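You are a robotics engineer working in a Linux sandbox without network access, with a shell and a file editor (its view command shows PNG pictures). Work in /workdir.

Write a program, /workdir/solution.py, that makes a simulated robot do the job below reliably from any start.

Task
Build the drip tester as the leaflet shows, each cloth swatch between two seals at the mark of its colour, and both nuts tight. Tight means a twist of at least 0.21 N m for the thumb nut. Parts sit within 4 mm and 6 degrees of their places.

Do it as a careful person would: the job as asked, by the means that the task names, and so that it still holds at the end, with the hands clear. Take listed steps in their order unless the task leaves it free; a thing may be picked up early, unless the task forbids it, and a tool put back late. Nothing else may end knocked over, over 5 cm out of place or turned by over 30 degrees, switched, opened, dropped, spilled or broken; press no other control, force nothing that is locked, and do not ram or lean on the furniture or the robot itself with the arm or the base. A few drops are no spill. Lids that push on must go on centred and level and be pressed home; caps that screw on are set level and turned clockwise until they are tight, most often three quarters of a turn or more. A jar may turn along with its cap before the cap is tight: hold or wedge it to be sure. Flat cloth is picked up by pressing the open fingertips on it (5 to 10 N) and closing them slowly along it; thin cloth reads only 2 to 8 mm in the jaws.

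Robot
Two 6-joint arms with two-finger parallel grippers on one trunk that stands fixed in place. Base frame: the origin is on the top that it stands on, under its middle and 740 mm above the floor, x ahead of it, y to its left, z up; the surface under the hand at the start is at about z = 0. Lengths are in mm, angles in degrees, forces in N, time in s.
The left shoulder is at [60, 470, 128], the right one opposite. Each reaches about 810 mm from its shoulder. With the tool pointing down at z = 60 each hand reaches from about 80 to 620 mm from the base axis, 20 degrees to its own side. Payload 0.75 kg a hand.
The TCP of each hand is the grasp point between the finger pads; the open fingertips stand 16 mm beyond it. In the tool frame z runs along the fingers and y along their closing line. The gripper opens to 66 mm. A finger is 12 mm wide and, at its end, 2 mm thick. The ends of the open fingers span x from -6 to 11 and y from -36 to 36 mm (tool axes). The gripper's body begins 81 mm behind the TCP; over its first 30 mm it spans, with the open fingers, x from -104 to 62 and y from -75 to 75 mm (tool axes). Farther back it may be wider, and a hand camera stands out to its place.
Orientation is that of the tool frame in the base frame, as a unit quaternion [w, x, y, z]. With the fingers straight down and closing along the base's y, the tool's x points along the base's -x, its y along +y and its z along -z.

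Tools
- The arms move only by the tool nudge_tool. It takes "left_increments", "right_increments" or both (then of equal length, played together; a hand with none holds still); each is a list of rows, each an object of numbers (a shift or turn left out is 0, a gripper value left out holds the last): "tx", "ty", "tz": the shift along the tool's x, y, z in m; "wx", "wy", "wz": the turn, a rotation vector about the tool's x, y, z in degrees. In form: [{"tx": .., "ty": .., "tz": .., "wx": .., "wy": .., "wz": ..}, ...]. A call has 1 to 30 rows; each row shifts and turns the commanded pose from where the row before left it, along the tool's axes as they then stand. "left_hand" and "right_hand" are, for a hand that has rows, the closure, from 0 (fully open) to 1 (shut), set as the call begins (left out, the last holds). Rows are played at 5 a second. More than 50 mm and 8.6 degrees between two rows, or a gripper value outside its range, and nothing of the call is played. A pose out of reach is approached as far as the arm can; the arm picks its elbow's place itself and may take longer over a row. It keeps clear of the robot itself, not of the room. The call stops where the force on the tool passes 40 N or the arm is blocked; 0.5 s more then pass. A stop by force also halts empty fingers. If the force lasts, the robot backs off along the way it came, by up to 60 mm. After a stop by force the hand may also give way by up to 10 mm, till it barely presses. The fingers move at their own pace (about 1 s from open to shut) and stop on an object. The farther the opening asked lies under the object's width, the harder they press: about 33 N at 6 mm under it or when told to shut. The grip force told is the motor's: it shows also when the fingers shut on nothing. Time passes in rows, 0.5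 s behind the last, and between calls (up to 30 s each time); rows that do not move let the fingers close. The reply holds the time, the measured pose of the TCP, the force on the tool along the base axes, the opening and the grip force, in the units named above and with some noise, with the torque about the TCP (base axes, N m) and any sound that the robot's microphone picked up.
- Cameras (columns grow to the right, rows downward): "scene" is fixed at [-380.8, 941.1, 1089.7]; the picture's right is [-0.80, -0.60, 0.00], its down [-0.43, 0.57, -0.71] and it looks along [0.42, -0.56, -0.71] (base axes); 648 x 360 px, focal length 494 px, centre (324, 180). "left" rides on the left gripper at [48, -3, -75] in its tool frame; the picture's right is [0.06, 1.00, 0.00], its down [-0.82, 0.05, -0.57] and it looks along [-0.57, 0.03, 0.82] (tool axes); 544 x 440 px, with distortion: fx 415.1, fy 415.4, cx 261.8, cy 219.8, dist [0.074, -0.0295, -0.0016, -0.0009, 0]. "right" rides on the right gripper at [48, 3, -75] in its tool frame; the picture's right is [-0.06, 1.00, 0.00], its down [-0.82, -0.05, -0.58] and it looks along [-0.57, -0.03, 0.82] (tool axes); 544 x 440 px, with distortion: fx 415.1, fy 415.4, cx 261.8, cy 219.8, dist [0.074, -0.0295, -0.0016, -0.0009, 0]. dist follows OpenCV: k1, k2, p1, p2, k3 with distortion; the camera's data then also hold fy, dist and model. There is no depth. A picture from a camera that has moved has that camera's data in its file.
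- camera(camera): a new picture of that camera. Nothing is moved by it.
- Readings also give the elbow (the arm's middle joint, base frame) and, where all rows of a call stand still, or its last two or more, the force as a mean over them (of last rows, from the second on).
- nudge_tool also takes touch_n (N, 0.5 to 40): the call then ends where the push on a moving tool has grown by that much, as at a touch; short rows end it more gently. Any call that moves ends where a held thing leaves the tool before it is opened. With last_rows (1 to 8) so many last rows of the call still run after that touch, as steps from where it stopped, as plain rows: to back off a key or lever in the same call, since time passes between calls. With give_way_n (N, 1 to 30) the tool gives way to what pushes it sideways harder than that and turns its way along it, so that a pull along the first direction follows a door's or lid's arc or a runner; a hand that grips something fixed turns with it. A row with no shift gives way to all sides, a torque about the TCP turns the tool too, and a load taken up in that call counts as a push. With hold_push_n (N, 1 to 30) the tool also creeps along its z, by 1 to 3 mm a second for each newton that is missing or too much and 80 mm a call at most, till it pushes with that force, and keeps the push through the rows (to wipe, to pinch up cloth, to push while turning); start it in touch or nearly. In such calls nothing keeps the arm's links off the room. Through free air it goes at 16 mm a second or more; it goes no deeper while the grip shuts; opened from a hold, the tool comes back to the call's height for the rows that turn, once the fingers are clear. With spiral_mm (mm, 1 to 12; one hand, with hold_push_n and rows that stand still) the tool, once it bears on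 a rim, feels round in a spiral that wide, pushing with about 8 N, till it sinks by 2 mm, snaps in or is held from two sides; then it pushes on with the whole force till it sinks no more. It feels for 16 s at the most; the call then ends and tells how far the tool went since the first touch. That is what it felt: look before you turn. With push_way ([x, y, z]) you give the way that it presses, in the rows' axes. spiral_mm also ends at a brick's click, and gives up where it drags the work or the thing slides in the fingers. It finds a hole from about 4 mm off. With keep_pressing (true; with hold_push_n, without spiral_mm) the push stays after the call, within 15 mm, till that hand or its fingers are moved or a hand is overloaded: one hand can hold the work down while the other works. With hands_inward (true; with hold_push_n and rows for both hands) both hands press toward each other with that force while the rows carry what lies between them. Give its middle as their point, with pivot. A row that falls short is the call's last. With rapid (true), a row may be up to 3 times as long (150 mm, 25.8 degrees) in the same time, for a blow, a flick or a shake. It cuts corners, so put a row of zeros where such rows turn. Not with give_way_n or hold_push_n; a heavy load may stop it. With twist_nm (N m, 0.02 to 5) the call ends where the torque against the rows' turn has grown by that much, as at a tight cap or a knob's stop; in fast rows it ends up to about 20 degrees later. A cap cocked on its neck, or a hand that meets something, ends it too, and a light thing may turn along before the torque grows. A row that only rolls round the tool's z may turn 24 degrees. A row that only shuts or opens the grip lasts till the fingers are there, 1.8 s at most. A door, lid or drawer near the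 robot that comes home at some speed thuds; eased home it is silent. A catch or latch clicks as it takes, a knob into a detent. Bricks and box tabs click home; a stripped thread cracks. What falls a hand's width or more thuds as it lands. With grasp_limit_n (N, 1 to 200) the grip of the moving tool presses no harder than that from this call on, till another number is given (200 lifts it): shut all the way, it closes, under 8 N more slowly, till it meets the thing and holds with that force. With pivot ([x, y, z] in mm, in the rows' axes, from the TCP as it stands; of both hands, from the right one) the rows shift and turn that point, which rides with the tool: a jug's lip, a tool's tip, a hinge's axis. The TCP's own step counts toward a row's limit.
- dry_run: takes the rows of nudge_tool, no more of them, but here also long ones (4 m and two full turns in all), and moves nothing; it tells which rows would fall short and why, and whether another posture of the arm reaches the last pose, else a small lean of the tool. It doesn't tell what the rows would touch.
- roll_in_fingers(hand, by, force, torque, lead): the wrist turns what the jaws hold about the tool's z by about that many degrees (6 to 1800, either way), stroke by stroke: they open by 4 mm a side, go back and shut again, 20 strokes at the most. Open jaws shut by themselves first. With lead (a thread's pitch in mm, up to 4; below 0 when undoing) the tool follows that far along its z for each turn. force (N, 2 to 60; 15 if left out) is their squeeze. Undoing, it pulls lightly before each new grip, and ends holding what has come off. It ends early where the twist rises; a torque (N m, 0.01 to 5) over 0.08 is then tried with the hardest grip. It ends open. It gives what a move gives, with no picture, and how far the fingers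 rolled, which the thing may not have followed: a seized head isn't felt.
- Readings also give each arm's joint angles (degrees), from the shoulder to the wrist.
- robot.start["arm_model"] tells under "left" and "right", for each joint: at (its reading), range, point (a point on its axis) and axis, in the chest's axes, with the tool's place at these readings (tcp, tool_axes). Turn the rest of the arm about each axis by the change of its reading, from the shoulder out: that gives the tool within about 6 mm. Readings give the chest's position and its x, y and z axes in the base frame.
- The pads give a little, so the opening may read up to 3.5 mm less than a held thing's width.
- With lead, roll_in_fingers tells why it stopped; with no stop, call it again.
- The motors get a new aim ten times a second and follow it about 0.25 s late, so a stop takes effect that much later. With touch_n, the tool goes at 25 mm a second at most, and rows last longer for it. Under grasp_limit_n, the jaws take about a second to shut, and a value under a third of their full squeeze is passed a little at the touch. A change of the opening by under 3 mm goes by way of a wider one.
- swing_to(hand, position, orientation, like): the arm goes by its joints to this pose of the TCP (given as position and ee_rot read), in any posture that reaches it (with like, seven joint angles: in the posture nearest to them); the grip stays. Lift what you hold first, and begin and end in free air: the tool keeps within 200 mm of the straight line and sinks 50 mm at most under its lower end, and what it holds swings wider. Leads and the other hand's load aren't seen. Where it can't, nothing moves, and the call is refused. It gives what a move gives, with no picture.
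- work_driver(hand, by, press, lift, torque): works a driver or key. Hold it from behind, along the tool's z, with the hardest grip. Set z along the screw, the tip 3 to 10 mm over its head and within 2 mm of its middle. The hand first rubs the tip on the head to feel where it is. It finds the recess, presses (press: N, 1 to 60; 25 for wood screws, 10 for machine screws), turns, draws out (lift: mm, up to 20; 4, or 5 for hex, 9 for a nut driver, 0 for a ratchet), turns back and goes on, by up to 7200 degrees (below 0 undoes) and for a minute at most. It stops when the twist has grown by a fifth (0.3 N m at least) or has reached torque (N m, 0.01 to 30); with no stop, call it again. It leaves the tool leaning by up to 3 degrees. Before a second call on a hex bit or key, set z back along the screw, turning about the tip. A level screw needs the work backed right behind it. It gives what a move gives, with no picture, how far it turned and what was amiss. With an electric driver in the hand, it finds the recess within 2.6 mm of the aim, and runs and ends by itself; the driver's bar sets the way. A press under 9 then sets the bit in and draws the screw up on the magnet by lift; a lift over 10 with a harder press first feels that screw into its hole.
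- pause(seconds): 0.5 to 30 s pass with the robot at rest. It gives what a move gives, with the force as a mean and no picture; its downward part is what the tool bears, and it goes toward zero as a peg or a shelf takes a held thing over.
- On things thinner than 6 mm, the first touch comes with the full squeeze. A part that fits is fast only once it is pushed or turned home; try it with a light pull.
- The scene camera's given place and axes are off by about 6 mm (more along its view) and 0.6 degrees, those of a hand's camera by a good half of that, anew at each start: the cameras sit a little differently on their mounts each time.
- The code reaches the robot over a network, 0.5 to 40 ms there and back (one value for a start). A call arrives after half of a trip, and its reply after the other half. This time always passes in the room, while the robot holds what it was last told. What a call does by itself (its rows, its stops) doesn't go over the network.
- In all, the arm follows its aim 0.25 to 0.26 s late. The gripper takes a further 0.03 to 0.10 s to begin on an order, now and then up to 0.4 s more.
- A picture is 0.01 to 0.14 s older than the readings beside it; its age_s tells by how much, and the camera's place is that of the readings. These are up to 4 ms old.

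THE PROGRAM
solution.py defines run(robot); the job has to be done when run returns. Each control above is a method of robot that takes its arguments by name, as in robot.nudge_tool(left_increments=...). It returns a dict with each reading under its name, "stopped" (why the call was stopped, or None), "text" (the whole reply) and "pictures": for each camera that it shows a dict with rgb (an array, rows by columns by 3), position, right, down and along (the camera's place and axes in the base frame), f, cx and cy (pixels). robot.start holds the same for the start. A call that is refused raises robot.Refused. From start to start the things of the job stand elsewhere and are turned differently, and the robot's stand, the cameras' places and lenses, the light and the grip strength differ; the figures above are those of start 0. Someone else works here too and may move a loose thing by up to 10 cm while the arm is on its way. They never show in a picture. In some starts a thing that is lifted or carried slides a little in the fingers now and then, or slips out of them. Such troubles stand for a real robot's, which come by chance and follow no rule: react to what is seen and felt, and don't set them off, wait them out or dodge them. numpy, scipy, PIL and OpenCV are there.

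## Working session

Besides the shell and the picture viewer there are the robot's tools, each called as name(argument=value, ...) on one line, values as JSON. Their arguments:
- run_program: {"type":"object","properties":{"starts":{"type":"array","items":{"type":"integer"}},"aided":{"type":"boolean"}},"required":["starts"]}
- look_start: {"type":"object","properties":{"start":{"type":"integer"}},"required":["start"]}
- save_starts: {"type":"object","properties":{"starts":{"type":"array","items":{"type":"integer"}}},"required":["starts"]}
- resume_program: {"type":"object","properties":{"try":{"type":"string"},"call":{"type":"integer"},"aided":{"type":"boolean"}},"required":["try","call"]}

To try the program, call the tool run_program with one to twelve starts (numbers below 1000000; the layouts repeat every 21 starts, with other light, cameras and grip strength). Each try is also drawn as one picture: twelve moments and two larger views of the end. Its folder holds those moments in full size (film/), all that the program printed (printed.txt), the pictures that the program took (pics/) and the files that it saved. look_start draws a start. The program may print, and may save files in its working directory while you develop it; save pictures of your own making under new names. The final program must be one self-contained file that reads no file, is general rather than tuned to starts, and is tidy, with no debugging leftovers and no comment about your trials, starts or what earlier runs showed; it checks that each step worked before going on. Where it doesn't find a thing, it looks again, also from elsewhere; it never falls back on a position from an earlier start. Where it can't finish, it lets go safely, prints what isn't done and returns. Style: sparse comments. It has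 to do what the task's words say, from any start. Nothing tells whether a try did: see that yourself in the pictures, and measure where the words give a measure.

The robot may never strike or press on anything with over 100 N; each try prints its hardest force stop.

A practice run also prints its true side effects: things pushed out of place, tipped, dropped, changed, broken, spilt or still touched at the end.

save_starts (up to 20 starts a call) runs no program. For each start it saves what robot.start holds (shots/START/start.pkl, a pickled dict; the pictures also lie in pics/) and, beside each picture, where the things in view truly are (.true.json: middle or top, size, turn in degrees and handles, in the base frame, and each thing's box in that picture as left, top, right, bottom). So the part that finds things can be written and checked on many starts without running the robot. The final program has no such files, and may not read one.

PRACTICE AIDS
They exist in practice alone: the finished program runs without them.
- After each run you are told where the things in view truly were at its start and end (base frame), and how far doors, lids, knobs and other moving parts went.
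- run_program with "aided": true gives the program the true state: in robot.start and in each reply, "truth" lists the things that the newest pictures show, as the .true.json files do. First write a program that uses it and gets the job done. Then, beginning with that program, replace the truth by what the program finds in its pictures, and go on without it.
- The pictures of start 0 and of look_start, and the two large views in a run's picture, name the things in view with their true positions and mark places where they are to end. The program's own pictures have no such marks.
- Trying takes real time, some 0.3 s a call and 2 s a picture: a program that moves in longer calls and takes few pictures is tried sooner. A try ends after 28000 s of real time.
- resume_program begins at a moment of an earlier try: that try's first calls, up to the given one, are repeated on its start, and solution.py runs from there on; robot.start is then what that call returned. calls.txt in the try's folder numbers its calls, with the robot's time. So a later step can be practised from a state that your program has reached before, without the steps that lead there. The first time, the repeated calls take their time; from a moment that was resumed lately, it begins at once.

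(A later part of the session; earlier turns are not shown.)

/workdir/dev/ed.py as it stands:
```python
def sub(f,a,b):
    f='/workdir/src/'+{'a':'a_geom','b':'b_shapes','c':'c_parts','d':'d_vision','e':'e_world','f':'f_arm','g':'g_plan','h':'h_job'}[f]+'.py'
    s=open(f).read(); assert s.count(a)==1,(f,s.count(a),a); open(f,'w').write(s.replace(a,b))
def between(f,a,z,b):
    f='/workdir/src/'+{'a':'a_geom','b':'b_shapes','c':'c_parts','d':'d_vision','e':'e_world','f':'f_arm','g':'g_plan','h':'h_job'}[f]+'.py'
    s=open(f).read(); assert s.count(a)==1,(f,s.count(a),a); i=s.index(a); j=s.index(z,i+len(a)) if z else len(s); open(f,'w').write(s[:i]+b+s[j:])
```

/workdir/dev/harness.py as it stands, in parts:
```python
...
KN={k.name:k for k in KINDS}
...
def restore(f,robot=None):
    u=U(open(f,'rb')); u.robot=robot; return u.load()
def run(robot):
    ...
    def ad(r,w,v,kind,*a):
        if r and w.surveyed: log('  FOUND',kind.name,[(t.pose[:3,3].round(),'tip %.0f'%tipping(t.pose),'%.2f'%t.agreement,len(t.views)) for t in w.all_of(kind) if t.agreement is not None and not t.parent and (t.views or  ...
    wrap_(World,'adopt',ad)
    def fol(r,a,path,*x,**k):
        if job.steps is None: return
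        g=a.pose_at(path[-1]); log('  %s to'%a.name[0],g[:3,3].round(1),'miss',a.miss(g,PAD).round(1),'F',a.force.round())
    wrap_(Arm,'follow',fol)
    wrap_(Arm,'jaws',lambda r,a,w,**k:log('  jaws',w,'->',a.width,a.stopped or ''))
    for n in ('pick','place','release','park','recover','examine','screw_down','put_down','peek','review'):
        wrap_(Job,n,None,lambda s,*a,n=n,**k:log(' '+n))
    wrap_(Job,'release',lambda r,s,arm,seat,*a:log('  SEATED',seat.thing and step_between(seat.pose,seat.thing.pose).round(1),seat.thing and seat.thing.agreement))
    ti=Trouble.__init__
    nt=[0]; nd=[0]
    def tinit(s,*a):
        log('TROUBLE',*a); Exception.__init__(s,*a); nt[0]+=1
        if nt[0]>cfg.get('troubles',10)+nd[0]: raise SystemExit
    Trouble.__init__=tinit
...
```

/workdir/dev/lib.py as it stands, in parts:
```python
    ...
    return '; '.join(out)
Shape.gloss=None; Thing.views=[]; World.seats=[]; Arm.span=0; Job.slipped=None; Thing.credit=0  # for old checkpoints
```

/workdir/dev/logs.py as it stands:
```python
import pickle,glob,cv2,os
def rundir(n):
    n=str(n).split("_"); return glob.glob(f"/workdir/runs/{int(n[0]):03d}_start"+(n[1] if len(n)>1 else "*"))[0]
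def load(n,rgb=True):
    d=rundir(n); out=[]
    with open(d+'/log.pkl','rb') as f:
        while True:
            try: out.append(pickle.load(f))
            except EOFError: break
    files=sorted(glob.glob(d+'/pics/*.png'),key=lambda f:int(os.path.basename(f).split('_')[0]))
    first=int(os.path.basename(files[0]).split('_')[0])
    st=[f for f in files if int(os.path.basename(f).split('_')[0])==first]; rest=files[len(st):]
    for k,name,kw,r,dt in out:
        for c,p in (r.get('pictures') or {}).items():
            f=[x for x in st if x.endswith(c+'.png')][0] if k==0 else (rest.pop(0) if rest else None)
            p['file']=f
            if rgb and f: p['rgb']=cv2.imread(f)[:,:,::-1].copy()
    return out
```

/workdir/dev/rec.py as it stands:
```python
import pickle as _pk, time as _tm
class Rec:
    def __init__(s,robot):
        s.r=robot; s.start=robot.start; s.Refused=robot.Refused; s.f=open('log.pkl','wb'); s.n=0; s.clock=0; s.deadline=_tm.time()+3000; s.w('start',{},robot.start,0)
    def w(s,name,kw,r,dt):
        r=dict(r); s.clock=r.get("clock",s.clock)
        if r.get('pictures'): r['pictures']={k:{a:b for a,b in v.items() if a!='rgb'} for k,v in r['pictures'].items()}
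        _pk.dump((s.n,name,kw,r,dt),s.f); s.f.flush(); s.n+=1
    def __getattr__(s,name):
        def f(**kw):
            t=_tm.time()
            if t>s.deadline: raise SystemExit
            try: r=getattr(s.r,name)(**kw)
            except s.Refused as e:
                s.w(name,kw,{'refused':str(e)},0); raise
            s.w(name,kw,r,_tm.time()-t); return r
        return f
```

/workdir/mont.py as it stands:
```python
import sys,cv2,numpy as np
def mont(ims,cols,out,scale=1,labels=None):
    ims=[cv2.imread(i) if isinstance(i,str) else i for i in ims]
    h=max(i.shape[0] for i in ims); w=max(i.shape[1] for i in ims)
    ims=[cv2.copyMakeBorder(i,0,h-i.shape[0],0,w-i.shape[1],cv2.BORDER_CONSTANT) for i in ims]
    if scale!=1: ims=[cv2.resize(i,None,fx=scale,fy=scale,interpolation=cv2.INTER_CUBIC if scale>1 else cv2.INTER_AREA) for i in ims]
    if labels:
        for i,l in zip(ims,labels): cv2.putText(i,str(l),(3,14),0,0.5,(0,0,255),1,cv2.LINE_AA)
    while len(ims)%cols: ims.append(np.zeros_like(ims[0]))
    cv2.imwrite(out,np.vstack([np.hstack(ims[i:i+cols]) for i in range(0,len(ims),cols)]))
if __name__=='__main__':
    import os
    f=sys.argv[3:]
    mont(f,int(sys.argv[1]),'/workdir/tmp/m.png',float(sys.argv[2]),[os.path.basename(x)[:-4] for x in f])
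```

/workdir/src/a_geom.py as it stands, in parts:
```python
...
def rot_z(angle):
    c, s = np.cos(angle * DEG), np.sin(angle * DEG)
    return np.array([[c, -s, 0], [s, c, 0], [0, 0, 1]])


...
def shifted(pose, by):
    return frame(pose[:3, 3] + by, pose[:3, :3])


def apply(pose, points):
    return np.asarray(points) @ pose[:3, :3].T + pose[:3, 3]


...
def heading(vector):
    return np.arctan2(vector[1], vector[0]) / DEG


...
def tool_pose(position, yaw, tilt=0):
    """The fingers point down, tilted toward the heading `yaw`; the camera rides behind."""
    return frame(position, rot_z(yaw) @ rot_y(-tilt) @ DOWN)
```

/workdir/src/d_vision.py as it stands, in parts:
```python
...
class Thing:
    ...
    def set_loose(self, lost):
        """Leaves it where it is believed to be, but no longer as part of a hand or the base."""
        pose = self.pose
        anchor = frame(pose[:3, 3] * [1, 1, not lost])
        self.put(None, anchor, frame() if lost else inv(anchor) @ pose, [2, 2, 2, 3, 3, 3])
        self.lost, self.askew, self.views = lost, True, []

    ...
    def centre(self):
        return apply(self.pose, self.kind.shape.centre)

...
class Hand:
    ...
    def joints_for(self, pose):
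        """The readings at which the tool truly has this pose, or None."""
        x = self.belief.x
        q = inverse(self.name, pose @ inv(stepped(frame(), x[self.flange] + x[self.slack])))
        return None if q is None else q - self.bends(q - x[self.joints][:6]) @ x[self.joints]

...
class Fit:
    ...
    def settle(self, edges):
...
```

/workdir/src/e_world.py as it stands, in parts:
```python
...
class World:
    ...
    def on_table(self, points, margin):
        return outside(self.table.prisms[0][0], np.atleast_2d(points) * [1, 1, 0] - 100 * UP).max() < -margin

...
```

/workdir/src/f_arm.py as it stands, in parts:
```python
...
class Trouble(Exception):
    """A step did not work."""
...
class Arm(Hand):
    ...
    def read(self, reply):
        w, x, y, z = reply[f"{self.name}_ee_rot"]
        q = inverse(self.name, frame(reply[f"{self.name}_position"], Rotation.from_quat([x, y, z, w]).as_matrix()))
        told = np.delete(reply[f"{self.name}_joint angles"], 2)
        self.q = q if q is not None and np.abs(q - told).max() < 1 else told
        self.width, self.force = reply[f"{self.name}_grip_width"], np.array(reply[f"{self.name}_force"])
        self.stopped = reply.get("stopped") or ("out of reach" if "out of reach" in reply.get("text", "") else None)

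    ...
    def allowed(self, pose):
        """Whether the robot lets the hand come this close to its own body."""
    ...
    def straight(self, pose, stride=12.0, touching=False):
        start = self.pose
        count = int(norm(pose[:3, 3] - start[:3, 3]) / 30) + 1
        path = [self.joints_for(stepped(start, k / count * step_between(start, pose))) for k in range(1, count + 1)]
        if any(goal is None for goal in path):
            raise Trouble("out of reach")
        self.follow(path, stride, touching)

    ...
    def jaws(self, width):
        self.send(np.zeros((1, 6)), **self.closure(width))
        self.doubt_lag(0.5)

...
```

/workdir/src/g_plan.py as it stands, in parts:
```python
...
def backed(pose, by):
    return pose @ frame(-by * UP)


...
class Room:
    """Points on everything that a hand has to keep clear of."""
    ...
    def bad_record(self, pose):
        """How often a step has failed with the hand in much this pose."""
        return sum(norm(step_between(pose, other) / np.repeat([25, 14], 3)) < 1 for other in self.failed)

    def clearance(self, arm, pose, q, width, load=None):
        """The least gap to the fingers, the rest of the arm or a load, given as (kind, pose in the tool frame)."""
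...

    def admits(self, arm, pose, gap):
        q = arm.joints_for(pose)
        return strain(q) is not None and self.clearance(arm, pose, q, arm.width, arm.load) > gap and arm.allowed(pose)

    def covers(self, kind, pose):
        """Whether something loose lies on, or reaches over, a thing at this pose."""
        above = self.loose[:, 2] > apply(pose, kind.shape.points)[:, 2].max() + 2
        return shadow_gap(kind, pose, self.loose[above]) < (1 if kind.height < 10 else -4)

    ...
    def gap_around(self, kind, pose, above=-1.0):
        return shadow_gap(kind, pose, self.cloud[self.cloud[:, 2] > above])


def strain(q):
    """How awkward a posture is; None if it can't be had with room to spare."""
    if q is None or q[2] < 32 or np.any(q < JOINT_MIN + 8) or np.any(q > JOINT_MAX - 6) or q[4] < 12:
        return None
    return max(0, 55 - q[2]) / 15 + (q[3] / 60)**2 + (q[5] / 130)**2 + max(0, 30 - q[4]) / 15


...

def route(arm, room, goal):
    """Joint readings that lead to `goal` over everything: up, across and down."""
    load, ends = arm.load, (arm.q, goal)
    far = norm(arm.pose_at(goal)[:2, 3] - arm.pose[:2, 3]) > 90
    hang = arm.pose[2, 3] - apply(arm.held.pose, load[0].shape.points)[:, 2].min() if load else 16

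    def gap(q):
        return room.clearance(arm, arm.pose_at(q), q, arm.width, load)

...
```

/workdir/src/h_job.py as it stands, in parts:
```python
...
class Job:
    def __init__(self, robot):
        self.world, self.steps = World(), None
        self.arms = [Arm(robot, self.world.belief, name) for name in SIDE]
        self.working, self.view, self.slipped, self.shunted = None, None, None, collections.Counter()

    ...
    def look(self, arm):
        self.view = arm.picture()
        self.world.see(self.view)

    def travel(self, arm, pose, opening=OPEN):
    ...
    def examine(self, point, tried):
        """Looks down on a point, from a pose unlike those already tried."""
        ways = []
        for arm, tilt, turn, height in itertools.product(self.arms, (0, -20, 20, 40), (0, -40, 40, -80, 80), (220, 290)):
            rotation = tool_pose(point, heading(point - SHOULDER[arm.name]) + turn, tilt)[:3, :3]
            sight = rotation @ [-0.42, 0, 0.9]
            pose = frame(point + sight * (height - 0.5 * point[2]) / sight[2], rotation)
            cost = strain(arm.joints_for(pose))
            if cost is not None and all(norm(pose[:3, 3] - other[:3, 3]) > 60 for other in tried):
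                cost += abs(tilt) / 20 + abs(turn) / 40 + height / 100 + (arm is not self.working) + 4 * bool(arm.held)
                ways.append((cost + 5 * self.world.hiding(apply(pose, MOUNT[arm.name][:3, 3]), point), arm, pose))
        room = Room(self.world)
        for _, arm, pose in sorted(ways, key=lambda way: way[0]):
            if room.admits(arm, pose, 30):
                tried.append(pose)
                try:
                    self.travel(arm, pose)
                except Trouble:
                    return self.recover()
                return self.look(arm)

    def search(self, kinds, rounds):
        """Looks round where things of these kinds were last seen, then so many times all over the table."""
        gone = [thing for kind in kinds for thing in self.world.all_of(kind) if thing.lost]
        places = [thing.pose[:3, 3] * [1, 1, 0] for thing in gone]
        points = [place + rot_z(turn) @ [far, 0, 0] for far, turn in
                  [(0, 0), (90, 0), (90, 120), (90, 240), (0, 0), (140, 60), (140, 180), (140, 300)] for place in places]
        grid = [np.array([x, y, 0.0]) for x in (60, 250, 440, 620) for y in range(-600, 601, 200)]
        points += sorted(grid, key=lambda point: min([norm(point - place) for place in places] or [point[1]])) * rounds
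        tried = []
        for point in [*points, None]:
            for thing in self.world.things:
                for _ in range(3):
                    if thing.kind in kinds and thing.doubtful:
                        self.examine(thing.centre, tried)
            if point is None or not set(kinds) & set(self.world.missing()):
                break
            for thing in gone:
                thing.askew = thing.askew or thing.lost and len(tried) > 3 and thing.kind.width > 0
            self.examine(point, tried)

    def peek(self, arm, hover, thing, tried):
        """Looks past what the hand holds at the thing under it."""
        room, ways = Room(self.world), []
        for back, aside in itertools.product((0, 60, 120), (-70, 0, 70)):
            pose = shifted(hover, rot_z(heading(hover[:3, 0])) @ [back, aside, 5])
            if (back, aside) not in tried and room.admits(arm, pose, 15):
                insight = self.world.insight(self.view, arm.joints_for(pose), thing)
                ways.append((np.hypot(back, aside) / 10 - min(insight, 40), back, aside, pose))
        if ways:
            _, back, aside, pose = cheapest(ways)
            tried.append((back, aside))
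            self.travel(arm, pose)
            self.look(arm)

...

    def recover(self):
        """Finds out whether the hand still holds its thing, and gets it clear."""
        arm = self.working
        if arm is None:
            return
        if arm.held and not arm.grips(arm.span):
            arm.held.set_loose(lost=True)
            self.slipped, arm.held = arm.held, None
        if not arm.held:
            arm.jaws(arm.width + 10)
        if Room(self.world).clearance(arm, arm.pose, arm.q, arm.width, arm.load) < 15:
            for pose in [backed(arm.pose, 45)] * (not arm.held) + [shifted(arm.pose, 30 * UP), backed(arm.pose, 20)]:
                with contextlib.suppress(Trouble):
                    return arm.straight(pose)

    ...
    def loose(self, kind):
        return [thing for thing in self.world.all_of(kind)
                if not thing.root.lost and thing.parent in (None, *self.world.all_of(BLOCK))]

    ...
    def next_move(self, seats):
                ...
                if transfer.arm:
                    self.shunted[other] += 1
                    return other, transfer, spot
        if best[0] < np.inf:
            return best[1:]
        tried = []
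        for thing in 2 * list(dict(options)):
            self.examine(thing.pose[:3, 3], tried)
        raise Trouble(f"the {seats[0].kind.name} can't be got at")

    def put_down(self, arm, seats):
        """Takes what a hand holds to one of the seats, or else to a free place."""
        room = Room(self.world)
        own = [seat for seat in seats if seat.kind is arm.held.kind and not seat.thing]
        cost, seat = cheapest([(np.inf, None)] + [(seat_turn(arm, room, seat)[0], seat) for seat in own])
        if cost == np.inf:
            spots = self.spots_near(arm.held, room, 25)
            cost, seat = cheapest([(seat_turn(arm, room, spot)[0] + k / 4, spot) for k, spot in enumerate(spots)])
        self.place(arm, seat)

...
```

```bash
cd /workdir/dev; export OMP_NUM_THREADS=1 OPENBLAS_NUM_THREADS=1; python - <<'E'
from ed import *
sub('g','def route(arm, room, goal):','''def pushes(arms, world, thing):
    """Strokes (cost, arm, first pose, shift) by which the shut fingers would push a thing toward more room."""
    kind, room, whole = thing.kind, Room(world, [thing]), Room(world)
    points = apply(thing.pose, kind.shape.cloud)
    for angle, far in itertools.product(range(0, 360, 20), (45, 80)):
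        way, across = rot_z(angle).T[:2]
        stages = [shifted(thing.pose, share * far * way) for share in (0, 0.25, 0.5, 0.75, 1)]
        gaps = [room.gap_around(kind, pose, above=points[:, 2].min() + 4) for pose in stages]
        if min(gaps) < min(gaps[0], 3) - 4 or not world.on_table(points + far * way, 15):
            continue
        gain = np.clip(room.gap_around(kind, stages[-1]), -20, 30) + min(gaps[-1], 30)
        sideways = (points - thing.centre) @ across
        for aside, arm, turn, tilt in itertools.product((0, -0.6, 0.6), arms, (0, -45, 45, -90, 90), (0, 25)):
            lane = points[np.abs(sideways - aside * sideways.max()) < 9]
            if not len(lane):
                continue
            tips = np.r_[lane[np.argmin(lane @ way), :2], lane[:, 2].min() + 4]
            touch = backed(tool_pose(tips, heading(tips - SHOULDER[arm.name]) + turn, tilt), 16)
            q = arm.joints_for(touch)
            starts = (shifted(touch, -back * way) for back in (8, 14, 20, 28) if strain(q) is not None)
            start = next((pose for pose in starts if whole.clearance(arm, pose, q, 0) > 2.5), None)
            if start is not None:
                shift = touch[:3, 3] - start[:3, 3] + far * way
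                poses = [shifted(start, by) for by in (0 * UP, 30 * UP, 70 * UP, shift / 3, shift * 2 / 3, shift, shift + 40 * UP)]
                if all(room.admits(arm, pose, 1.5, width=0, ask=False) for pose in poses):
                    yield strain(q) + 4 * abs(aside) + tilt / 25 - gain / 5 + 2 * room.bad_record(start), arm, start, shift


def route(arm, room, goal):''')
between('g','    def admits(self','    def covers','''    def admits(self, arm, pose, gap, width):
        q = arm.joints_for(pose)
        return strain(q) is not None and self.clearance(arm, pose, q, width, arm.load) > gap

''')
sub('g','room.admits(arm, pose, 1.5, width=0, ask=False)','room.admits(arm, pose, 1.5, 0)')
sub('h','if room.admits(arm, pose, 30):','if room.admits(arm, pose, 30, arm.width) and arm.allowed(pose):')
sub('h','room.admits(arm, pose, 15):','room.admits(arm, pose, 15, arm.width) and arm.allowed(pose):')
sub('h','''    def recover(self):''','''    def push(self, thing):
        """Pushes a thing that can't be gripped out of its corner; tells whether there was a way to."""
        for _, arm, start, shift in sorted(pushes(self.arms, self.world, thing), key=lambda way: way[0]):
            if arm.allowed(start) and arm.allowed(shifted(start, shift)):
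                break
        else:
            return False
        self.world.failed.append(start)
        planned = thing.centre
        self.travel(arm, shifted(start, 70 * UP))
        self.look(arm)
        if thing.lost or norm(thing.centre - planned) > 12:
            return True
        start = shifted(start, thing.centre - planned)
        arm.jaws(0)
        arm.straight(shifted(start, 30 * UP))
        arm.settle(shifted(start, 30 * UP), PAD, [2, 2, 2, 2, 2, 2])
        arm.straight(start, stride=6)
        thing.anchor = shifted(thing.anchor, shift)
        thing.set_loose(lost=True)
        self.slipped = thing
        arm.straight(shifted(start, shift), stride=6, touching=True)
        arm.straight(shifted(arm.pose, 40 * UP - 10 * shift / norm(shift)))
        return True

    def recover(self):''')
between('h','''        tried = []
        for thing in 2 * list(dict(options)):''','''        raise Trouble(f"the {seats[0].kind.name} can't be got at")''','''        self.dislodge([other for cost, other in hindrances if cost < 16] + list(dict(options)))
''')
sub('h','''    def put_down(self, arm, seats):''','''    def dislodge(self, things):
        """Takes a better look at things that can't be got at or, if that was done last time, pushes one."""
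        self.baffled = not self.baffled
        if self.baffled or not any(self.push(thing) for thing in things):
            tried = []
            for thing in 2 * things:
                self.examine(thing.centre, tried)

    def put_down(self, arm, seats):''')
sub('h','''        self.working, self.view, self.slipped, self.shunted = None, None, None, collections.Counter()''','''        self.working, self.view, self.slipped = None, None, None
        self.shunted, self.baffled = collections.Counter(), False''')
s=open('lib.py').read().replace("Job.slipped=None;","Job.slipped=None; Job.baffled=True;"); open('lib.py','w').write(s)
s=open('harness.py').read().replace("'peek','review')","'peek','review','push')"); open('harness.py','w').write(s)
E
cd ..; cat > tmp/q.py <<'E'
import sys; sys.path.insert(0,'/workdir/dev')
from lib import *
import harness
for r,c,n in (('19_61',477,'white plate'),('19_65',771,'funnel'),('19_60',366,'orange hoop'),('19_63',1441,'yoke')):
    job=harness.restore(rundir(r)+'/ck/%04d.pkl'%c); t=job.loose(harness.KN[n])[0]; t0=time.time()
    P=sorted(pushes(job.arms,job.world,t),key=lambda w:w[0]); print(r,t.centre.round(),len(P),'%.0fs'%(time.time()-t0))
    for c,a,s,sh in P[:4]: print('  %.1f'%c,a.name,s[:3,3].round(),s[:3,2].round(2),sh.round())
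E
python tmp/q.py
```

```text
19_61 [352.  92.  32.] 41 8s
  -9.1 left [320. 217.  35.] [ 0.  0. -1.] [ 72. -60.   0.]
  -7.9 left [320. 223.  33.] [ 0.01 -0.42 -0.91] [ 72. -60.   0.]
  -7.6 left [311. 194.  35.] [ 0.  0. -1.] [ 94. -34.   0.]
  -7.6 left [325. 221.  33.] [-0.29 -0.3  -0.91] [ 72. -60.   0.]
19_65 [27. 57. 15.] 0 10s
19_60 [ 333. -198.    9.] 0 4s
19_63 [367.   5.  18.] 10 9s
  -8.1 right [346. -50.  20.] [-0.08  0.42 -0.91] [88. 32.  0.]
  -8.1 right [355. -72.  21.] [-0.06  0.42 -0.91] [72. 60.  0.]
  -5.8 right [346. -50.  20.] [-0.08  0.42 -0.91] [55. 20.  0.]
  -2.4 right [362. -70.  21.] [-0.06  0.42 -0.91] [44. 76.  0.]
```

```bash
cd /workdir; ls; wc -l src/*.py; cat dev/cfg.json
```

```text
__pycache__
dev
mont.py
pics
runs
shots
solution.py
src
src_017
src_018
src_019
start0
tmp
   172 src/a_geom.py
   163 src/b_shapes.py
   141 src/c_parts.py
   365 src/d_vision.py
   391 src/e_world.py
   184 src/f_arm.py
   269 src/g_plan.py
   567 src/h_job.py
  2252 total
{"limit":3600,"troubles":8,"groups":[
{"drops":{"sleeve":1,"cup":1,"white plate":1},"stop":"blue hoop"},
{"drops":{"seal":1,"blue hoop":1,"teal plate":1},"stop":"tube"},
{"drops":{"nut":1,"tube":1,"orange hoop":1}},
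{"drops":{"yoke":1,"funnel":1}}]}
```

```bash
cd /workdir; cat src/a_geom.py src/b_shapes.py src/c_parts.py
```

```text
"""Builds the drip tester with two arms, guided by the hand cameras.

Lengths are in mm and angles in degrees; poses are 4x4 matrices in the base frame.
"""
import collections
import contextlib
import copy
import functools
import itertools
import types

import cv2
import numpy as np
from numpy.linalg import inv, norm
from scipy.linalg import block_diag
from scipy.spatial import ConvexHull
from scipy.spatial.transform import Rotation

# ---------------------------------------------------------------- geometry

DEG = np.pi / 180
UP = np.array([0.0, 0.0, 1.0])


def rot_x(angle):
    c, s = np.cos(angle * DEG), np.sin(angle * DEG)
    return np.array([[1, 0, 0], [0, c, -s], [0, s, c]])


def rot_y(angle):
    c, s = np.cos(angle * DEG), np.sin(angle * DEG)
    return np.array([[c, 0, s], [0, 1, 0], [-s, 0, c]])


def rot_z(angle):
    c, s = np.cos(angle * DEG), np.sin(angle * DEG)
    return np.array([[c, -s, 0], [s, c, 0], [0, 0, 1]])


def frame(position=(0, 0, 0), rotation=np.eye(3)):
    pose = np.eye(4)
    pose[:3, :3], pose[:3, 3] = rotation, position
    return pose


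def shifted(pose, by):
    return frame(pose[:3, 3] + by, pose[:3, :3])


def apply(pose, points):
    return np.asarray(points) @ pose[:3, :3].T + pose[:3, 3]


def rotvec(rotation):
    return Rotation.from_matrix(rotation).as_rotvec(degrees=True)


def from_rotvec(vector):
    return Rotation.from_rotvec(vector, degrees=True).as_matrix()


def heading(vector):
    return np.arctan2(vector[1], vector[0]) / DEG


def wrap(angle):
    return (angle + 180) % 360 - 180


def angle_between(a, b):
    return np.arctan2(norm(np.cross(a, b)), np.dot(a, b)) / DEG


def tipping(pose):
    return angle_between(pose[:3, 2], UP)


def stepped(pose, step):
    """The pose shifted along and turned about its own axes."""
    return pose @ frame(step[:3], from_rotvec(step[3:]))


def step_between(a, b):
    relative = inv(a) @ b
    return np.r_[relative[:3, 3], rotvec(relative[:3, :3])]


def sphere(points):
    centre = (points.min(0) + points.max(0)) / 2
    return centre, norm(points - centre, axis=1).max()


def hull(points):
    return np.unique(ConvexHull(points).equations.round(6), axis=0)


def outside(planes, points):
    """How far each point lies outside a convex body, at the least."""
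    return (planes[:, :3] @ points.T + planes[:, 3:]).max(0)


def twists(pose):
    """Columns: the motion (about the origin) that each entry of a step gives."""
    axes = pose[:3, :3]
    return np.block([[axes, np.cross(pose[:3, 3], axes.T).T * DEG], [np.zeros((3, 3)), axes * DEG]])


# -------------------------------------------------------------- kinematics

SIDE = {"left": -1, "right": 1}
SHOULDER = {"left": np.array([60.0, 470, 128]), "right": np.array([60.0, -470, 128])}
UPPER_ARM, FOREARM, HAND = np.array([60.0, 0, 300]), 300.0, 199.7
JOINT_MIN = np.array([-175.0, -104, 2, -175, -105, -175])
JOINT_MAX = np.array([175.0, 70, 178, 175, 126, 175])
DOWN = np.diag([-1.0, 1, -1])


def chain(hand, q):
    """The tool's pose, the joints' axes and a point on each axis."""
    s = SIDE[hand]
    waist = rot_z(s * q[0])
    upper = waist @ rot_y(q[1])
    fore = upper @ rot_y(q[2])
    rolled = fore @ rot_z(s * q[3])
    tool = rolled @ rot_y(q[4]) @ rot_z(s * q[5])
    shoulder = SHOULDER[hand]
    elbow = shoulder + upper @ UPPER_ARM
    wrist = elbow + FOREARM * fore[:, 2]
    axes = np.array([s * UP, waist[:, 1], waist[:, 1], s * fore[:, 2], rolled[:, 1], s * tool[:, 2]])
    return frame(wrist + HAND * tool[:, 2], tool), axes, np.array([shoulder, shoulder, elbow, wrist, wrist, wrist])


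def forward(hand, q):
    return chain(hand, q)[0]


def joint_twists(hand, q):
    _, axes, points = chain(hand, q)
    return np.vstack([np.cross(points, axes).T, axes.T]) * DEG


def gravity(hand, q):
    """The torque (N m) of the arm's own weight on each joint."""
    tool, axes, points = chain(hand, q)
    masses = np.array([(points[1] + points[2]) / 2, (points[2] + points[3]) / 2, apply(tool, [-10, 0, -110])])
    return np.array([axis @ np.cross(masses[first:] - point, -0.0085 * UP).sum(0)
                     for axis, point, first in zip(axes, points, (0, 0, 1, 2, 2, 2))])


def inverse(hand, pose):
    """Joint angles with the elbow up, or None where the pose is out of reach."""
    wrist = pose[:3, 3] - HAND * pose[:3, 2] - SHOULDER[hand]
    upper, reach = norm(UPPER_ARM), norm(wrist)
    if not 60 < reach < upper + FOREARM - 1:
        return None
    crank = np.arctan2(UPPER_ARM[0], UPPER_ARM[2]) / DEG
    waist = heading(wrist)
    shoulder = (np.arccos(wrist[2] / reach)
                - np.arccos((upper**2 + reach**2 - FOREARM**2) / (2 * upper * reach))) / DEG - crank
    elbow = 180 + crank - np.arccos((upper**2 + FOREARM**2 - reach**2) / (2 * upper * FOREARM)) / DEG
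    w = (rot_z(waist) @ rot_y(shoulder + elbow)).T @ pose[:3, :3]
    s = SIDE[hand]
    q = np.array([s * waist, shoulder, elbow, s * heading(w[:, 2]),
                  np.arccos(np.clip(w[2, 2], -1, 1)) / DEG, s * heading([-w[2, 0], w[2, 1]])])
    return q if np.all(q > JOINT_MIN) and np.all(q < JOINT_MAX) else None


def tool_pose(position, yaw, tilt=0):
    """The fingers point down, tilted toward the heading `yaw`; the camera rides behind."""
    return frame(position, rot_z(yaw) @ rot_y(-tilt) @ DOWN)


# ------------------------------------------------------------------ shapes

(TABLE, WHITE, BLACK, GREY, TEAL, ORANGE, BLUE, YELLOW, BRASS, GLASS, WOOD, STEEL,
 MIRROR, BORE, VAGUE, BACKDROP) = range(16)


def line(a, b, spacing):
    """Points along a line, and its direction."""
    a, b = np.asarray(a, float), np.asarray(b, float)
    count = max(1, round(norm(b - a) / spacing))
    return a + np.outer((np.arange(count) + 0.5) / count, b - a), np.tile((b - a) / norm(b - a), (count, 1))


def circle(x, y, radius, z, arc=0.0):
    t = np.linspace(0, 2 * np.pi, 16 + 4 * int(radius / 3), endpoint=False) + 0.01
    t = t[np.abs(np.cos(t)) >= arc]
    return np.c_[x + radius * np.cos(t), y + radius * np.sin(t), z + 0 * t], np.c_[-np.sin(t), np.cos(t), 0 * t]


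class Shape:
    """Surfaces to cast rays at, samples of their edges, and a cloud of points to keep clear of.

    A glossy shape shows its own colour, `gloss`, on the faces that look up, and mirrors the table on the others.
    """

    def __init__(self, gloss=None):
        self.cones, self.discs, self.prisms, self.gloss = np.zeros((0, 8)), np.zeros((0, 7)), [], gloss
        self.points, self.tangents = np.zeros((0, 3)), np.zeros((0, 3))
        self.cloud, self.centre, self.radius = np.zeros((0, 3)), np.zeros(3), 0.0

    def add_edge(self, points, tangents):
        self.points = np.vstack([self.points, points])
        self.tangents = np.vstack([self.tangents, tangents])
        self.add_cloud(points)

    def add_cloud(self, points):
        cloud = np.vstack([self.cloud, points])
        self.cloud = cloud[np.unique((cloud / 3).round(), axis=0, return_index=True)[1]]
        self.centre, self.radius = sphere(cloud)

    def lathe(self, profile, x=0.0, y=0.0, arc=0.0):
        """Rows of the profile: radius, height, material of the face up to the next row.

        With `arc`, only the sectors where |cos| of the azimuth exceeds it are there.
        """
        for (r0, z0, material), (r1, z1, _) in zip(profile, profile[1:]):
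            if z0 == z1:
                self.discs = np.vstack([self.discs, [x, y, min(r0, r1), max(r0, r1), z0, arc, material]])
            else:
                self.cones = np.vstack([self.cones, [x, y, r0, z0, (r1 - r0) / (z1 - z0), z1, arc, material]])
                for radius, z in np.linspace((r0, z0), (r1, z1), int(abs(z1 - z0) / 12) + 2)[1:-1]:
                    self.add_cloud(circle(x, y, radius, z, arc)[0])
        for radius, z in dict.fromkeys(row[:2] for row in profile if row[0] > 0):
            self.add_edge(*circle(x, y, radius, z, arc))
        return self

    def prism(self, lower, upper, material, holes=(), spacing=4.0, side=None):
        """The convex body between two loops; holes (x, y, radius) go through along z."""
        height = upper[0][2] - lower[0][2]
        for loop in (lower, upper) if height > 1 else (upper,):
            for a, b in zip(loop, np.roll(loop, 1, 0)):
                self.add_edge(*line(a, b, spacing))
        for loop in np.linspace(lower, upper, int(height / 20) + 2)[1:-1]:
            self.add_cloud(np.vstack([line(a, b, 20)[0] for a, b in zip(loop, np.roll(loop, 1, 0))]))
        if height > 20:
            for a, b in zip(lower, upper):
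                self.add_edge(*line(a, b, spacing))
        self.prisms.append((hull(np.vstack([lower, upper])), holes, material if side is None else side))
        if side is not None:
            self.prisms.append((hull(np.vstack([upper, upper + 0.02 * UP])), holes, material))
        for x, y, radius in holes:
            self.lathe([(radius, upper[0][2], material), (radius, lower[0][2], material)], x, y)
        return self

    def slab(self, size, z0, z1, material, corner=0.0, holes=(), x=0.0, y=0.0, side=None):
        t = np.arange(3) * 45 if corner else np.zeros(1)
        loop = np.array([(rot_z(90 * k) @ [corner * np.cos(a * DEG), corner * np.sin(a * DEG), 0])
                         + [x + sx * (size[0] / 2 - corner), y + sy * (size[1] / 2 - corner), 0]
                         for k, (sx, sy) in enumerate([(1, 1), (-1, 1), (-1, -1), (1, -1)]) for a in t])
        return self.prism(loop + z0 * UP, loop + z1 * UP, material, holes, side=side)

    def edges(self, eye):
        """The fixed edge samples and those of the round faces' outlines as seen from `eye`."""
        points, tangents = [self.points], [self.tangents]
        for x, y, r0, z0, slope, z1, arc, _ in self.cones:
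            cosine = (r0 + slope * (eye[2] - z0)) / (np.hypot(eye[0] - x, eye[1] - y) + 1e-9)
            if abs(cosine) < 1 and not arc and abs(z1 - z0) > 3:
                count = int(abs(z1 - z0) / 4) + 1
                rise = (np.arange(count) + 0.5) / count * (z1 - z0)
                for sign in (-1, 1):
                    t = np.arctan2(eye[1] - y, eye[0] - x) + sign * np.arccos(cosine)
                    way = np.array([slope * np.cos(t), slope * np.sin(t), 1])
                    points.append([x + r0 * np.cos(t), y + r0 * np.sin(t), z0] + np.outer(rise, way))
                    tangents.append(np.tile(way / norm(way), (count, 1)))
        return np.vstack(points), np.vstack(tangents)

    def cast(self, eye, rays):
        """Range and material of what each ray meets first."""
        dx, dy, dz = (rays[:, k:k + 1] for k in range(3))
        ranges, materials = [], []
        with np.errstate(all="ignore"):
            if len(self.cones):
                x, y, r0, z0, slope, z1, arc, material = self.cones.T
                ox, oy, level = eye[0] - x, eye[1] - y, r0 + slope * (eye[2] - z0)
                a = dx**2 + dy**2 - (slope * dz)**2
                b = ox * dx + oy * dy - level * slope * dz
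                root = np.sqrt(b**2 - a * (ox**2 + oy**2 - level**2))
                for t in ((-b - root) / a, (-b + root) / a):
                    z = eye[2] + t * dz
                    hit = (t > 0) & ((z - z0) * (z - z1) <= 0) & (np.abs(ox + t * dx) >= arc * r0)
                    ranges.append(np.where(hit, t, np.inf))
                    materials.append(material)
            if len(self.discs):
                x, y, r0, r1, z, arc, material = self.discs.T
                t = (z - eye[2]) / dz
                px = eye[0] - x + t * dx
                r = np.hypot(px, eye[1] - y + t * dy)
                ranges.append(np.where((t > 0) & (r >= r0) & (r <= r1) & (np.abs(px) >= arc * r), t, np.inf))
                materials.append(material)
            for planes, holes, material in self.prisms:
                rate = rays @ planes[:, :3].T + 1e-12
                t = -(planes[:, :3] @ eye + planes[:, 3]) / rate
                enter = np.where(rate < 0, t, -np.inf).max(1)
                hit = (enter > 0) & (enter < np.where(rate > 0, t, np.inf).min(1))
                for x, y, radius in holes:
                    hit &= np.hypot(eye[0] - x + enter * rays[:, 0], eye[1] - y + enter * rays[:, 1]) > radius
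                ranges.append(np.where(hit, enter, np.inf)[:, None])
                materials.append([material])
        ranges = np.hstack(ranges)
        first = ranges.argmin(1)
        return ranges[np.arange(len(rays)), first], np.concatenate(materials).astype(int)[first]


def pipe(outer, inner, z0, z1, material):
    return [(r, z, material) for r, z in [(inner, z0), (outer, z0), (outer, z1), (inner, z1), (inner, z0)]]


def solid(material, *profile):
    return [(r, z, material) for r, z in profile]


def cast(scene, eye, rays):
    """Range, material and index of what each ray meets first among the (shape, pose) pairs."""
    ranges, materials, owners = np.full(len(rays), np.inf), np.full(len(rays), BACKDROP), np.full(len(rays), -1)
    for index, (shape, pose) in enumerate(scene):
        local_eye, local_rays = (eye - pose[:3, 3]) @ pose[:3, :3], rays @ pose[:3, :3]
        centre = shape.centre - local_eye
        near = np.flatnonzero(centre @ centre - np.maximum(local_rays @ centre, 0)**2 < (shape.radius + 3)**2)
        if len(near):
            found, material = shape.cast(local_eye, local_rays[near])
            if shape.gloss and abs(pose[2, 2]) < 0.6:
                material = np.select([material == MIRROR, material == shape.gloss], [shape.gloss, MIRROR], material)
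            first = found < ranges[near]
            ranges[near[first]], materials[near[first]], owners[near[first]] = found[first], material[first], index
    return ranges, materials, owners


def convex(corners, material):
    """A body that hides what is behind it but has no edges to fit."""
    shape = Shape()
    shape.add_cloud(corners)
    shape.prisms.append((hull(corners), (), material))
    return shape

# ------------------------------------------------------------------- parts

ENDS = (-1, 1)
OPEN = 65.9
ROD, STATION, FLOOR, ROD_TOP = 106.6, 40.0, 13.4, 127.0


def base_shape():
    shape = Shape().slab((260, 116), 0, FLOOR, GREY, 2, side=MIRROR)
    shape.slab((241.6, 20.5), FLOOR, FLOOR + 0.1, WHITE, y=-44.2)
    for end, colour in zip(ENDS, (BLUE, ORANGE)):
        shape.slab((42.4, 14.4), FLOOR, FLOOR + 0.2, colour, 2, x=end * 48.3, y=-44.3)
        shape.lathe(solid(MIRROR, (4, FLOOR), (4, ROD_TOP - 1), (3, ROD_TOP), (0, ROD_TOP)), end * ROD)
        shape.lathe(pipe(23.6, 22.1, FLOOR, FLOOR + 2.6, GREY), end * STATION)
    return shape


def pair(x, radius):
    return [(end * x, 0, radius) for end in ENDS]


def white_shape():
    shape = Shape().slab((248, 56), 0, 10, WHITE, 4, pair(STATION, 13.3) + pair(ROD, 5.7), side=MIRROR)
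    for end in ENDS:
        shape.lathe(pipe(9.4, 5.7, 10, 34, WHITE), end * ROD)
        shape.lathe(pipe(27, 22.7, 10, 29.7, WHITE), end * STATION, arc=0.7)
    return shape


def teal_shape():
    shape = Shape().slab((248, 56), 0, 10, TEAL, 4, pair(STATION, 11.7) + pair(ROD, 5.6))
    for end in ENDS:
        shape.lathe(pipe(20, 16.3, 10, 28, TEAL), end * STATION)
    return shape


def yoke_shape():
    shape = Shape().slab((122, 42), 10.7, 17, GREY, 4, pair(STATION, 7.9))
    for end in ENDS:
        shape.lathe(pipe(19.3, 16, 0, 10.7, GREY), end * STATION)
    return shape


def hoop_shape(colour):
    return Shape().lathe(solid(colour, (0, 4), (18, 4), (18, 0), (22, 0), (22, 8), (18, 8), (18, 4)))


def funnel_shape():
    return Shape().lathe(solid(YELLOW, (3, 0), (5.5, 0), (5.5, 13.5), (11.4, 13.5), (11.4, 21.5), (26, 48),
                               (26, 56), (23, 56), (23, 48), (4, 17.5), (3, 0)))


def cup_shape():
    return Shape(WHITE).lathe([(0, 0, WHITE), (20, 0, MIRROR)] + solid(WHITE, (20, 36), (17, 36), (17, 3), (0, 3)))


def nut_shape():
    return Shape().lathe(solid(BRASS, (4.7, 0), (8.6, 0), (8.6, 4.5), (15, 4.5), (15, 15.5), (4.7, 15.5), (4.7, 0)))


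def sleeve_shape():
    return Shape(STEEL).lathe([(5, 0, STEEL), (10, 0, MIRROR), (10, 50, STEEL), (5, 50, BORE), (5, 0, BORE)])


def leaflet_shape():
    foot = np.array([[-210, 0, 0], [210, 0, 0], [210, 175, 0], [-210, 175, 0]])
    sheet = foot * [1, 0.02, 0]
    return Shape().prism(foot, foot + UP, WHITE, spacing=8).prism(sheet, sheet + [0, 142, 260], WHITE, spacing=8)


class Kind:
    """What is known of a sort of thing.

    The fingers close over `width` at the height `grip`, tilted by one of `tilts` (best first) when it is
    built in. `rests` are the angles by which it may lie tipped over, and `holds` other places (a frame with
    y along the closing line, and the width there) by which to get it out of a tight spot.
    """

    def __init__(self, name, shape, colour, count=1, width=0, grip=0, tilts=(), rests=(), holds=()):
        self.name, self.shape, self.colour, self.count = name, shape, colour, count
        self.width, self.grip, self.tilts, self.rests = width, grip, tilts, rests
        self.round, self.holds = not shape.prisms, [(frame(grip * UP), width), *holds]
        self.low, self.high = shape.points.min(0), shape.points.max(0)
        self.height = self.high[2]
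        self.planes = hull(shape.points)

    def middle(self, tipped):
        """The height of what shows most of its colour when it lies on the table."""
        share = 1 if self.colour == STEEL and not tipped else 0.55
        return apply(self.resting(tipped), share * self.height * UP)[2]

    def resting(self, tipped):
        """Its pose when it lies on the table, centred over the origin."""
        turned = frame(rotation=rot_y(tipped))
        return shifted(turned, -apply(turned, self.height / 2 * UP) * [1, 1, 0]
                       - apply(turned, self.shape.points)[:, 2].min() * UP)


def off_centre(width, grip):
    return [(frame([end * x, 0, grip]), width) for x in (20, 40) for end in ENDS]


def by_ends(radius, height):
    return [(frame(height / 2 * UP, rot_x(90 * end)) @ frame(max(0, radius - 10) * UP), height) for end in ENDS]


def ring_kind(name, shape, colour, count):
    return Kind(name, shape, colour, count, 44, 6, (10, 0, 20, -10, 30), (90,), by_ends(22, 8))


BASE = Kind("base", base_shape(), GREY)
LEAFLET = Kind("leaflet", leaflet_shape(), WHITE)
BLOCK = Kind("wooden block", Shape().slab((122, 40), 0, 26, WOOD, 4, pair(STATION, 7.9)), WOOD)
LOWER = Kind("white plate", white_shape(), WHITE, 1, 56, 6, (10, 0, 20, 30, 40), (), off_centre(56, 6))
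UPPER = Kind("teal plate", teal_shape(), TEAL, 1, 56, 6, (10, 0, 20, 30, 40), (), off_centre(56, 6))
YOKE = Kind("yoke", yoke_shape(), GREY, 1, 42, 14, (20, 10, 30, 0, 40, 50), (), off_centre(42, 14))
FUNNEL = Kind("funnel", funnel_shape(), YELLOW, 2, 52, 52, (20, 30, 10, 40, 50), (68, 180), [(frame(16 * UP), 22.8)])
TUBE = Kind("tube", Shape().lathe(pipe(15, 12.5, 0, 120, GLASS)), GLASS, 2, 30, 92, (0, 10, 20, -10, -20, 30, 40), (90,),
            [(frame(z * UP), 30) for z in (60, 110)])
CUP = Kind("cup", cup_shape(), WHITE, 2, 40, 26, (10, 0, 20, 30, -10, 40, -20), (90, 180), by_ends(20, 36))
SEAL = ring_kind("seal", Shape().lathe(pipe(22, 13.5, 0, 8, BLACK)), BLACK, 4)
BLUE_HOOP = ring_kind("blue hoop", hoop_shape(BLUE), BLUE, 1)
ORANGE_HOOP = ring_kind("orange hoop", hoop_shape(ORANGE), ORANGE, 1)
NUT = Kind("nut", nut_shape(), BRASS, 2, 30, 9, (0,), (90, 180), by_ends(12, 15.5))
SLEEVE = Kind("sleeve", sleeve_shape(), STEEL, 2, 20, 36, (10, 0, 20, 30, -10, 40), (90,), by_ends(10, 50))
REVERSIBLE = (SLEEVE, TUBE)
# One end of these has edges that the other lacks; so large a share of them must show for it to be that end.
TWO_FACED = {CUP: 0.27, NUT: 0.7}
KINDS = (BASE, YOKE, LOWER, UPPER, LEAFLET, BLOCK, FUNNEL, TUBE, CUP, SEAL, BLUE_HOOP, ORANGE_HOOP, NUT, SLEEVE)

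# --------------------------------------------------------- the robot's body

ARM_FOOT = Shape().lathe(solid(VAGUE, (105, 0), (105, 15), (75, 15), (65, 100), (50, 180), (0, 180)))
POLE = Shape().lathe(solid(VAGUE, (53, 0), (53, 48), (43, 50), (40, 95), (22, 105), (22, 600), (0, 600)))
FIXTURES = [(ARM_FOOT, frame(shoulder * [1, 1, 0])) for shoulder in SHOULDER.values()] + [(POLE, frame())]
FINGER_OUTLINE = np.array([[17, 19.8, -25], [8.88, 1.67, 16], [8.88, 0.07, 16], [-1.08, 0, 16], [-15.8, 4.07, -25]])
FINGER_ROOT = [[22, 30.7, -50], [-24.6, 6.5, -50], [24, 5, -50], [-20, 70, -50], [15, 70, -50]]
FINGERS = {side: convex(np.vstack([FINGER_OUTLINE[1:4], FINGER_ROOT]) * [1, side, 1], VAGUE) for side in ENDS}
MOUNT = {hand: frame([48, 3 * s, -74.5], rot_z(3.45 * s) @ rot_y(-35.1) @ rot_z(90)) for hand, s in SIDE.items()}
```

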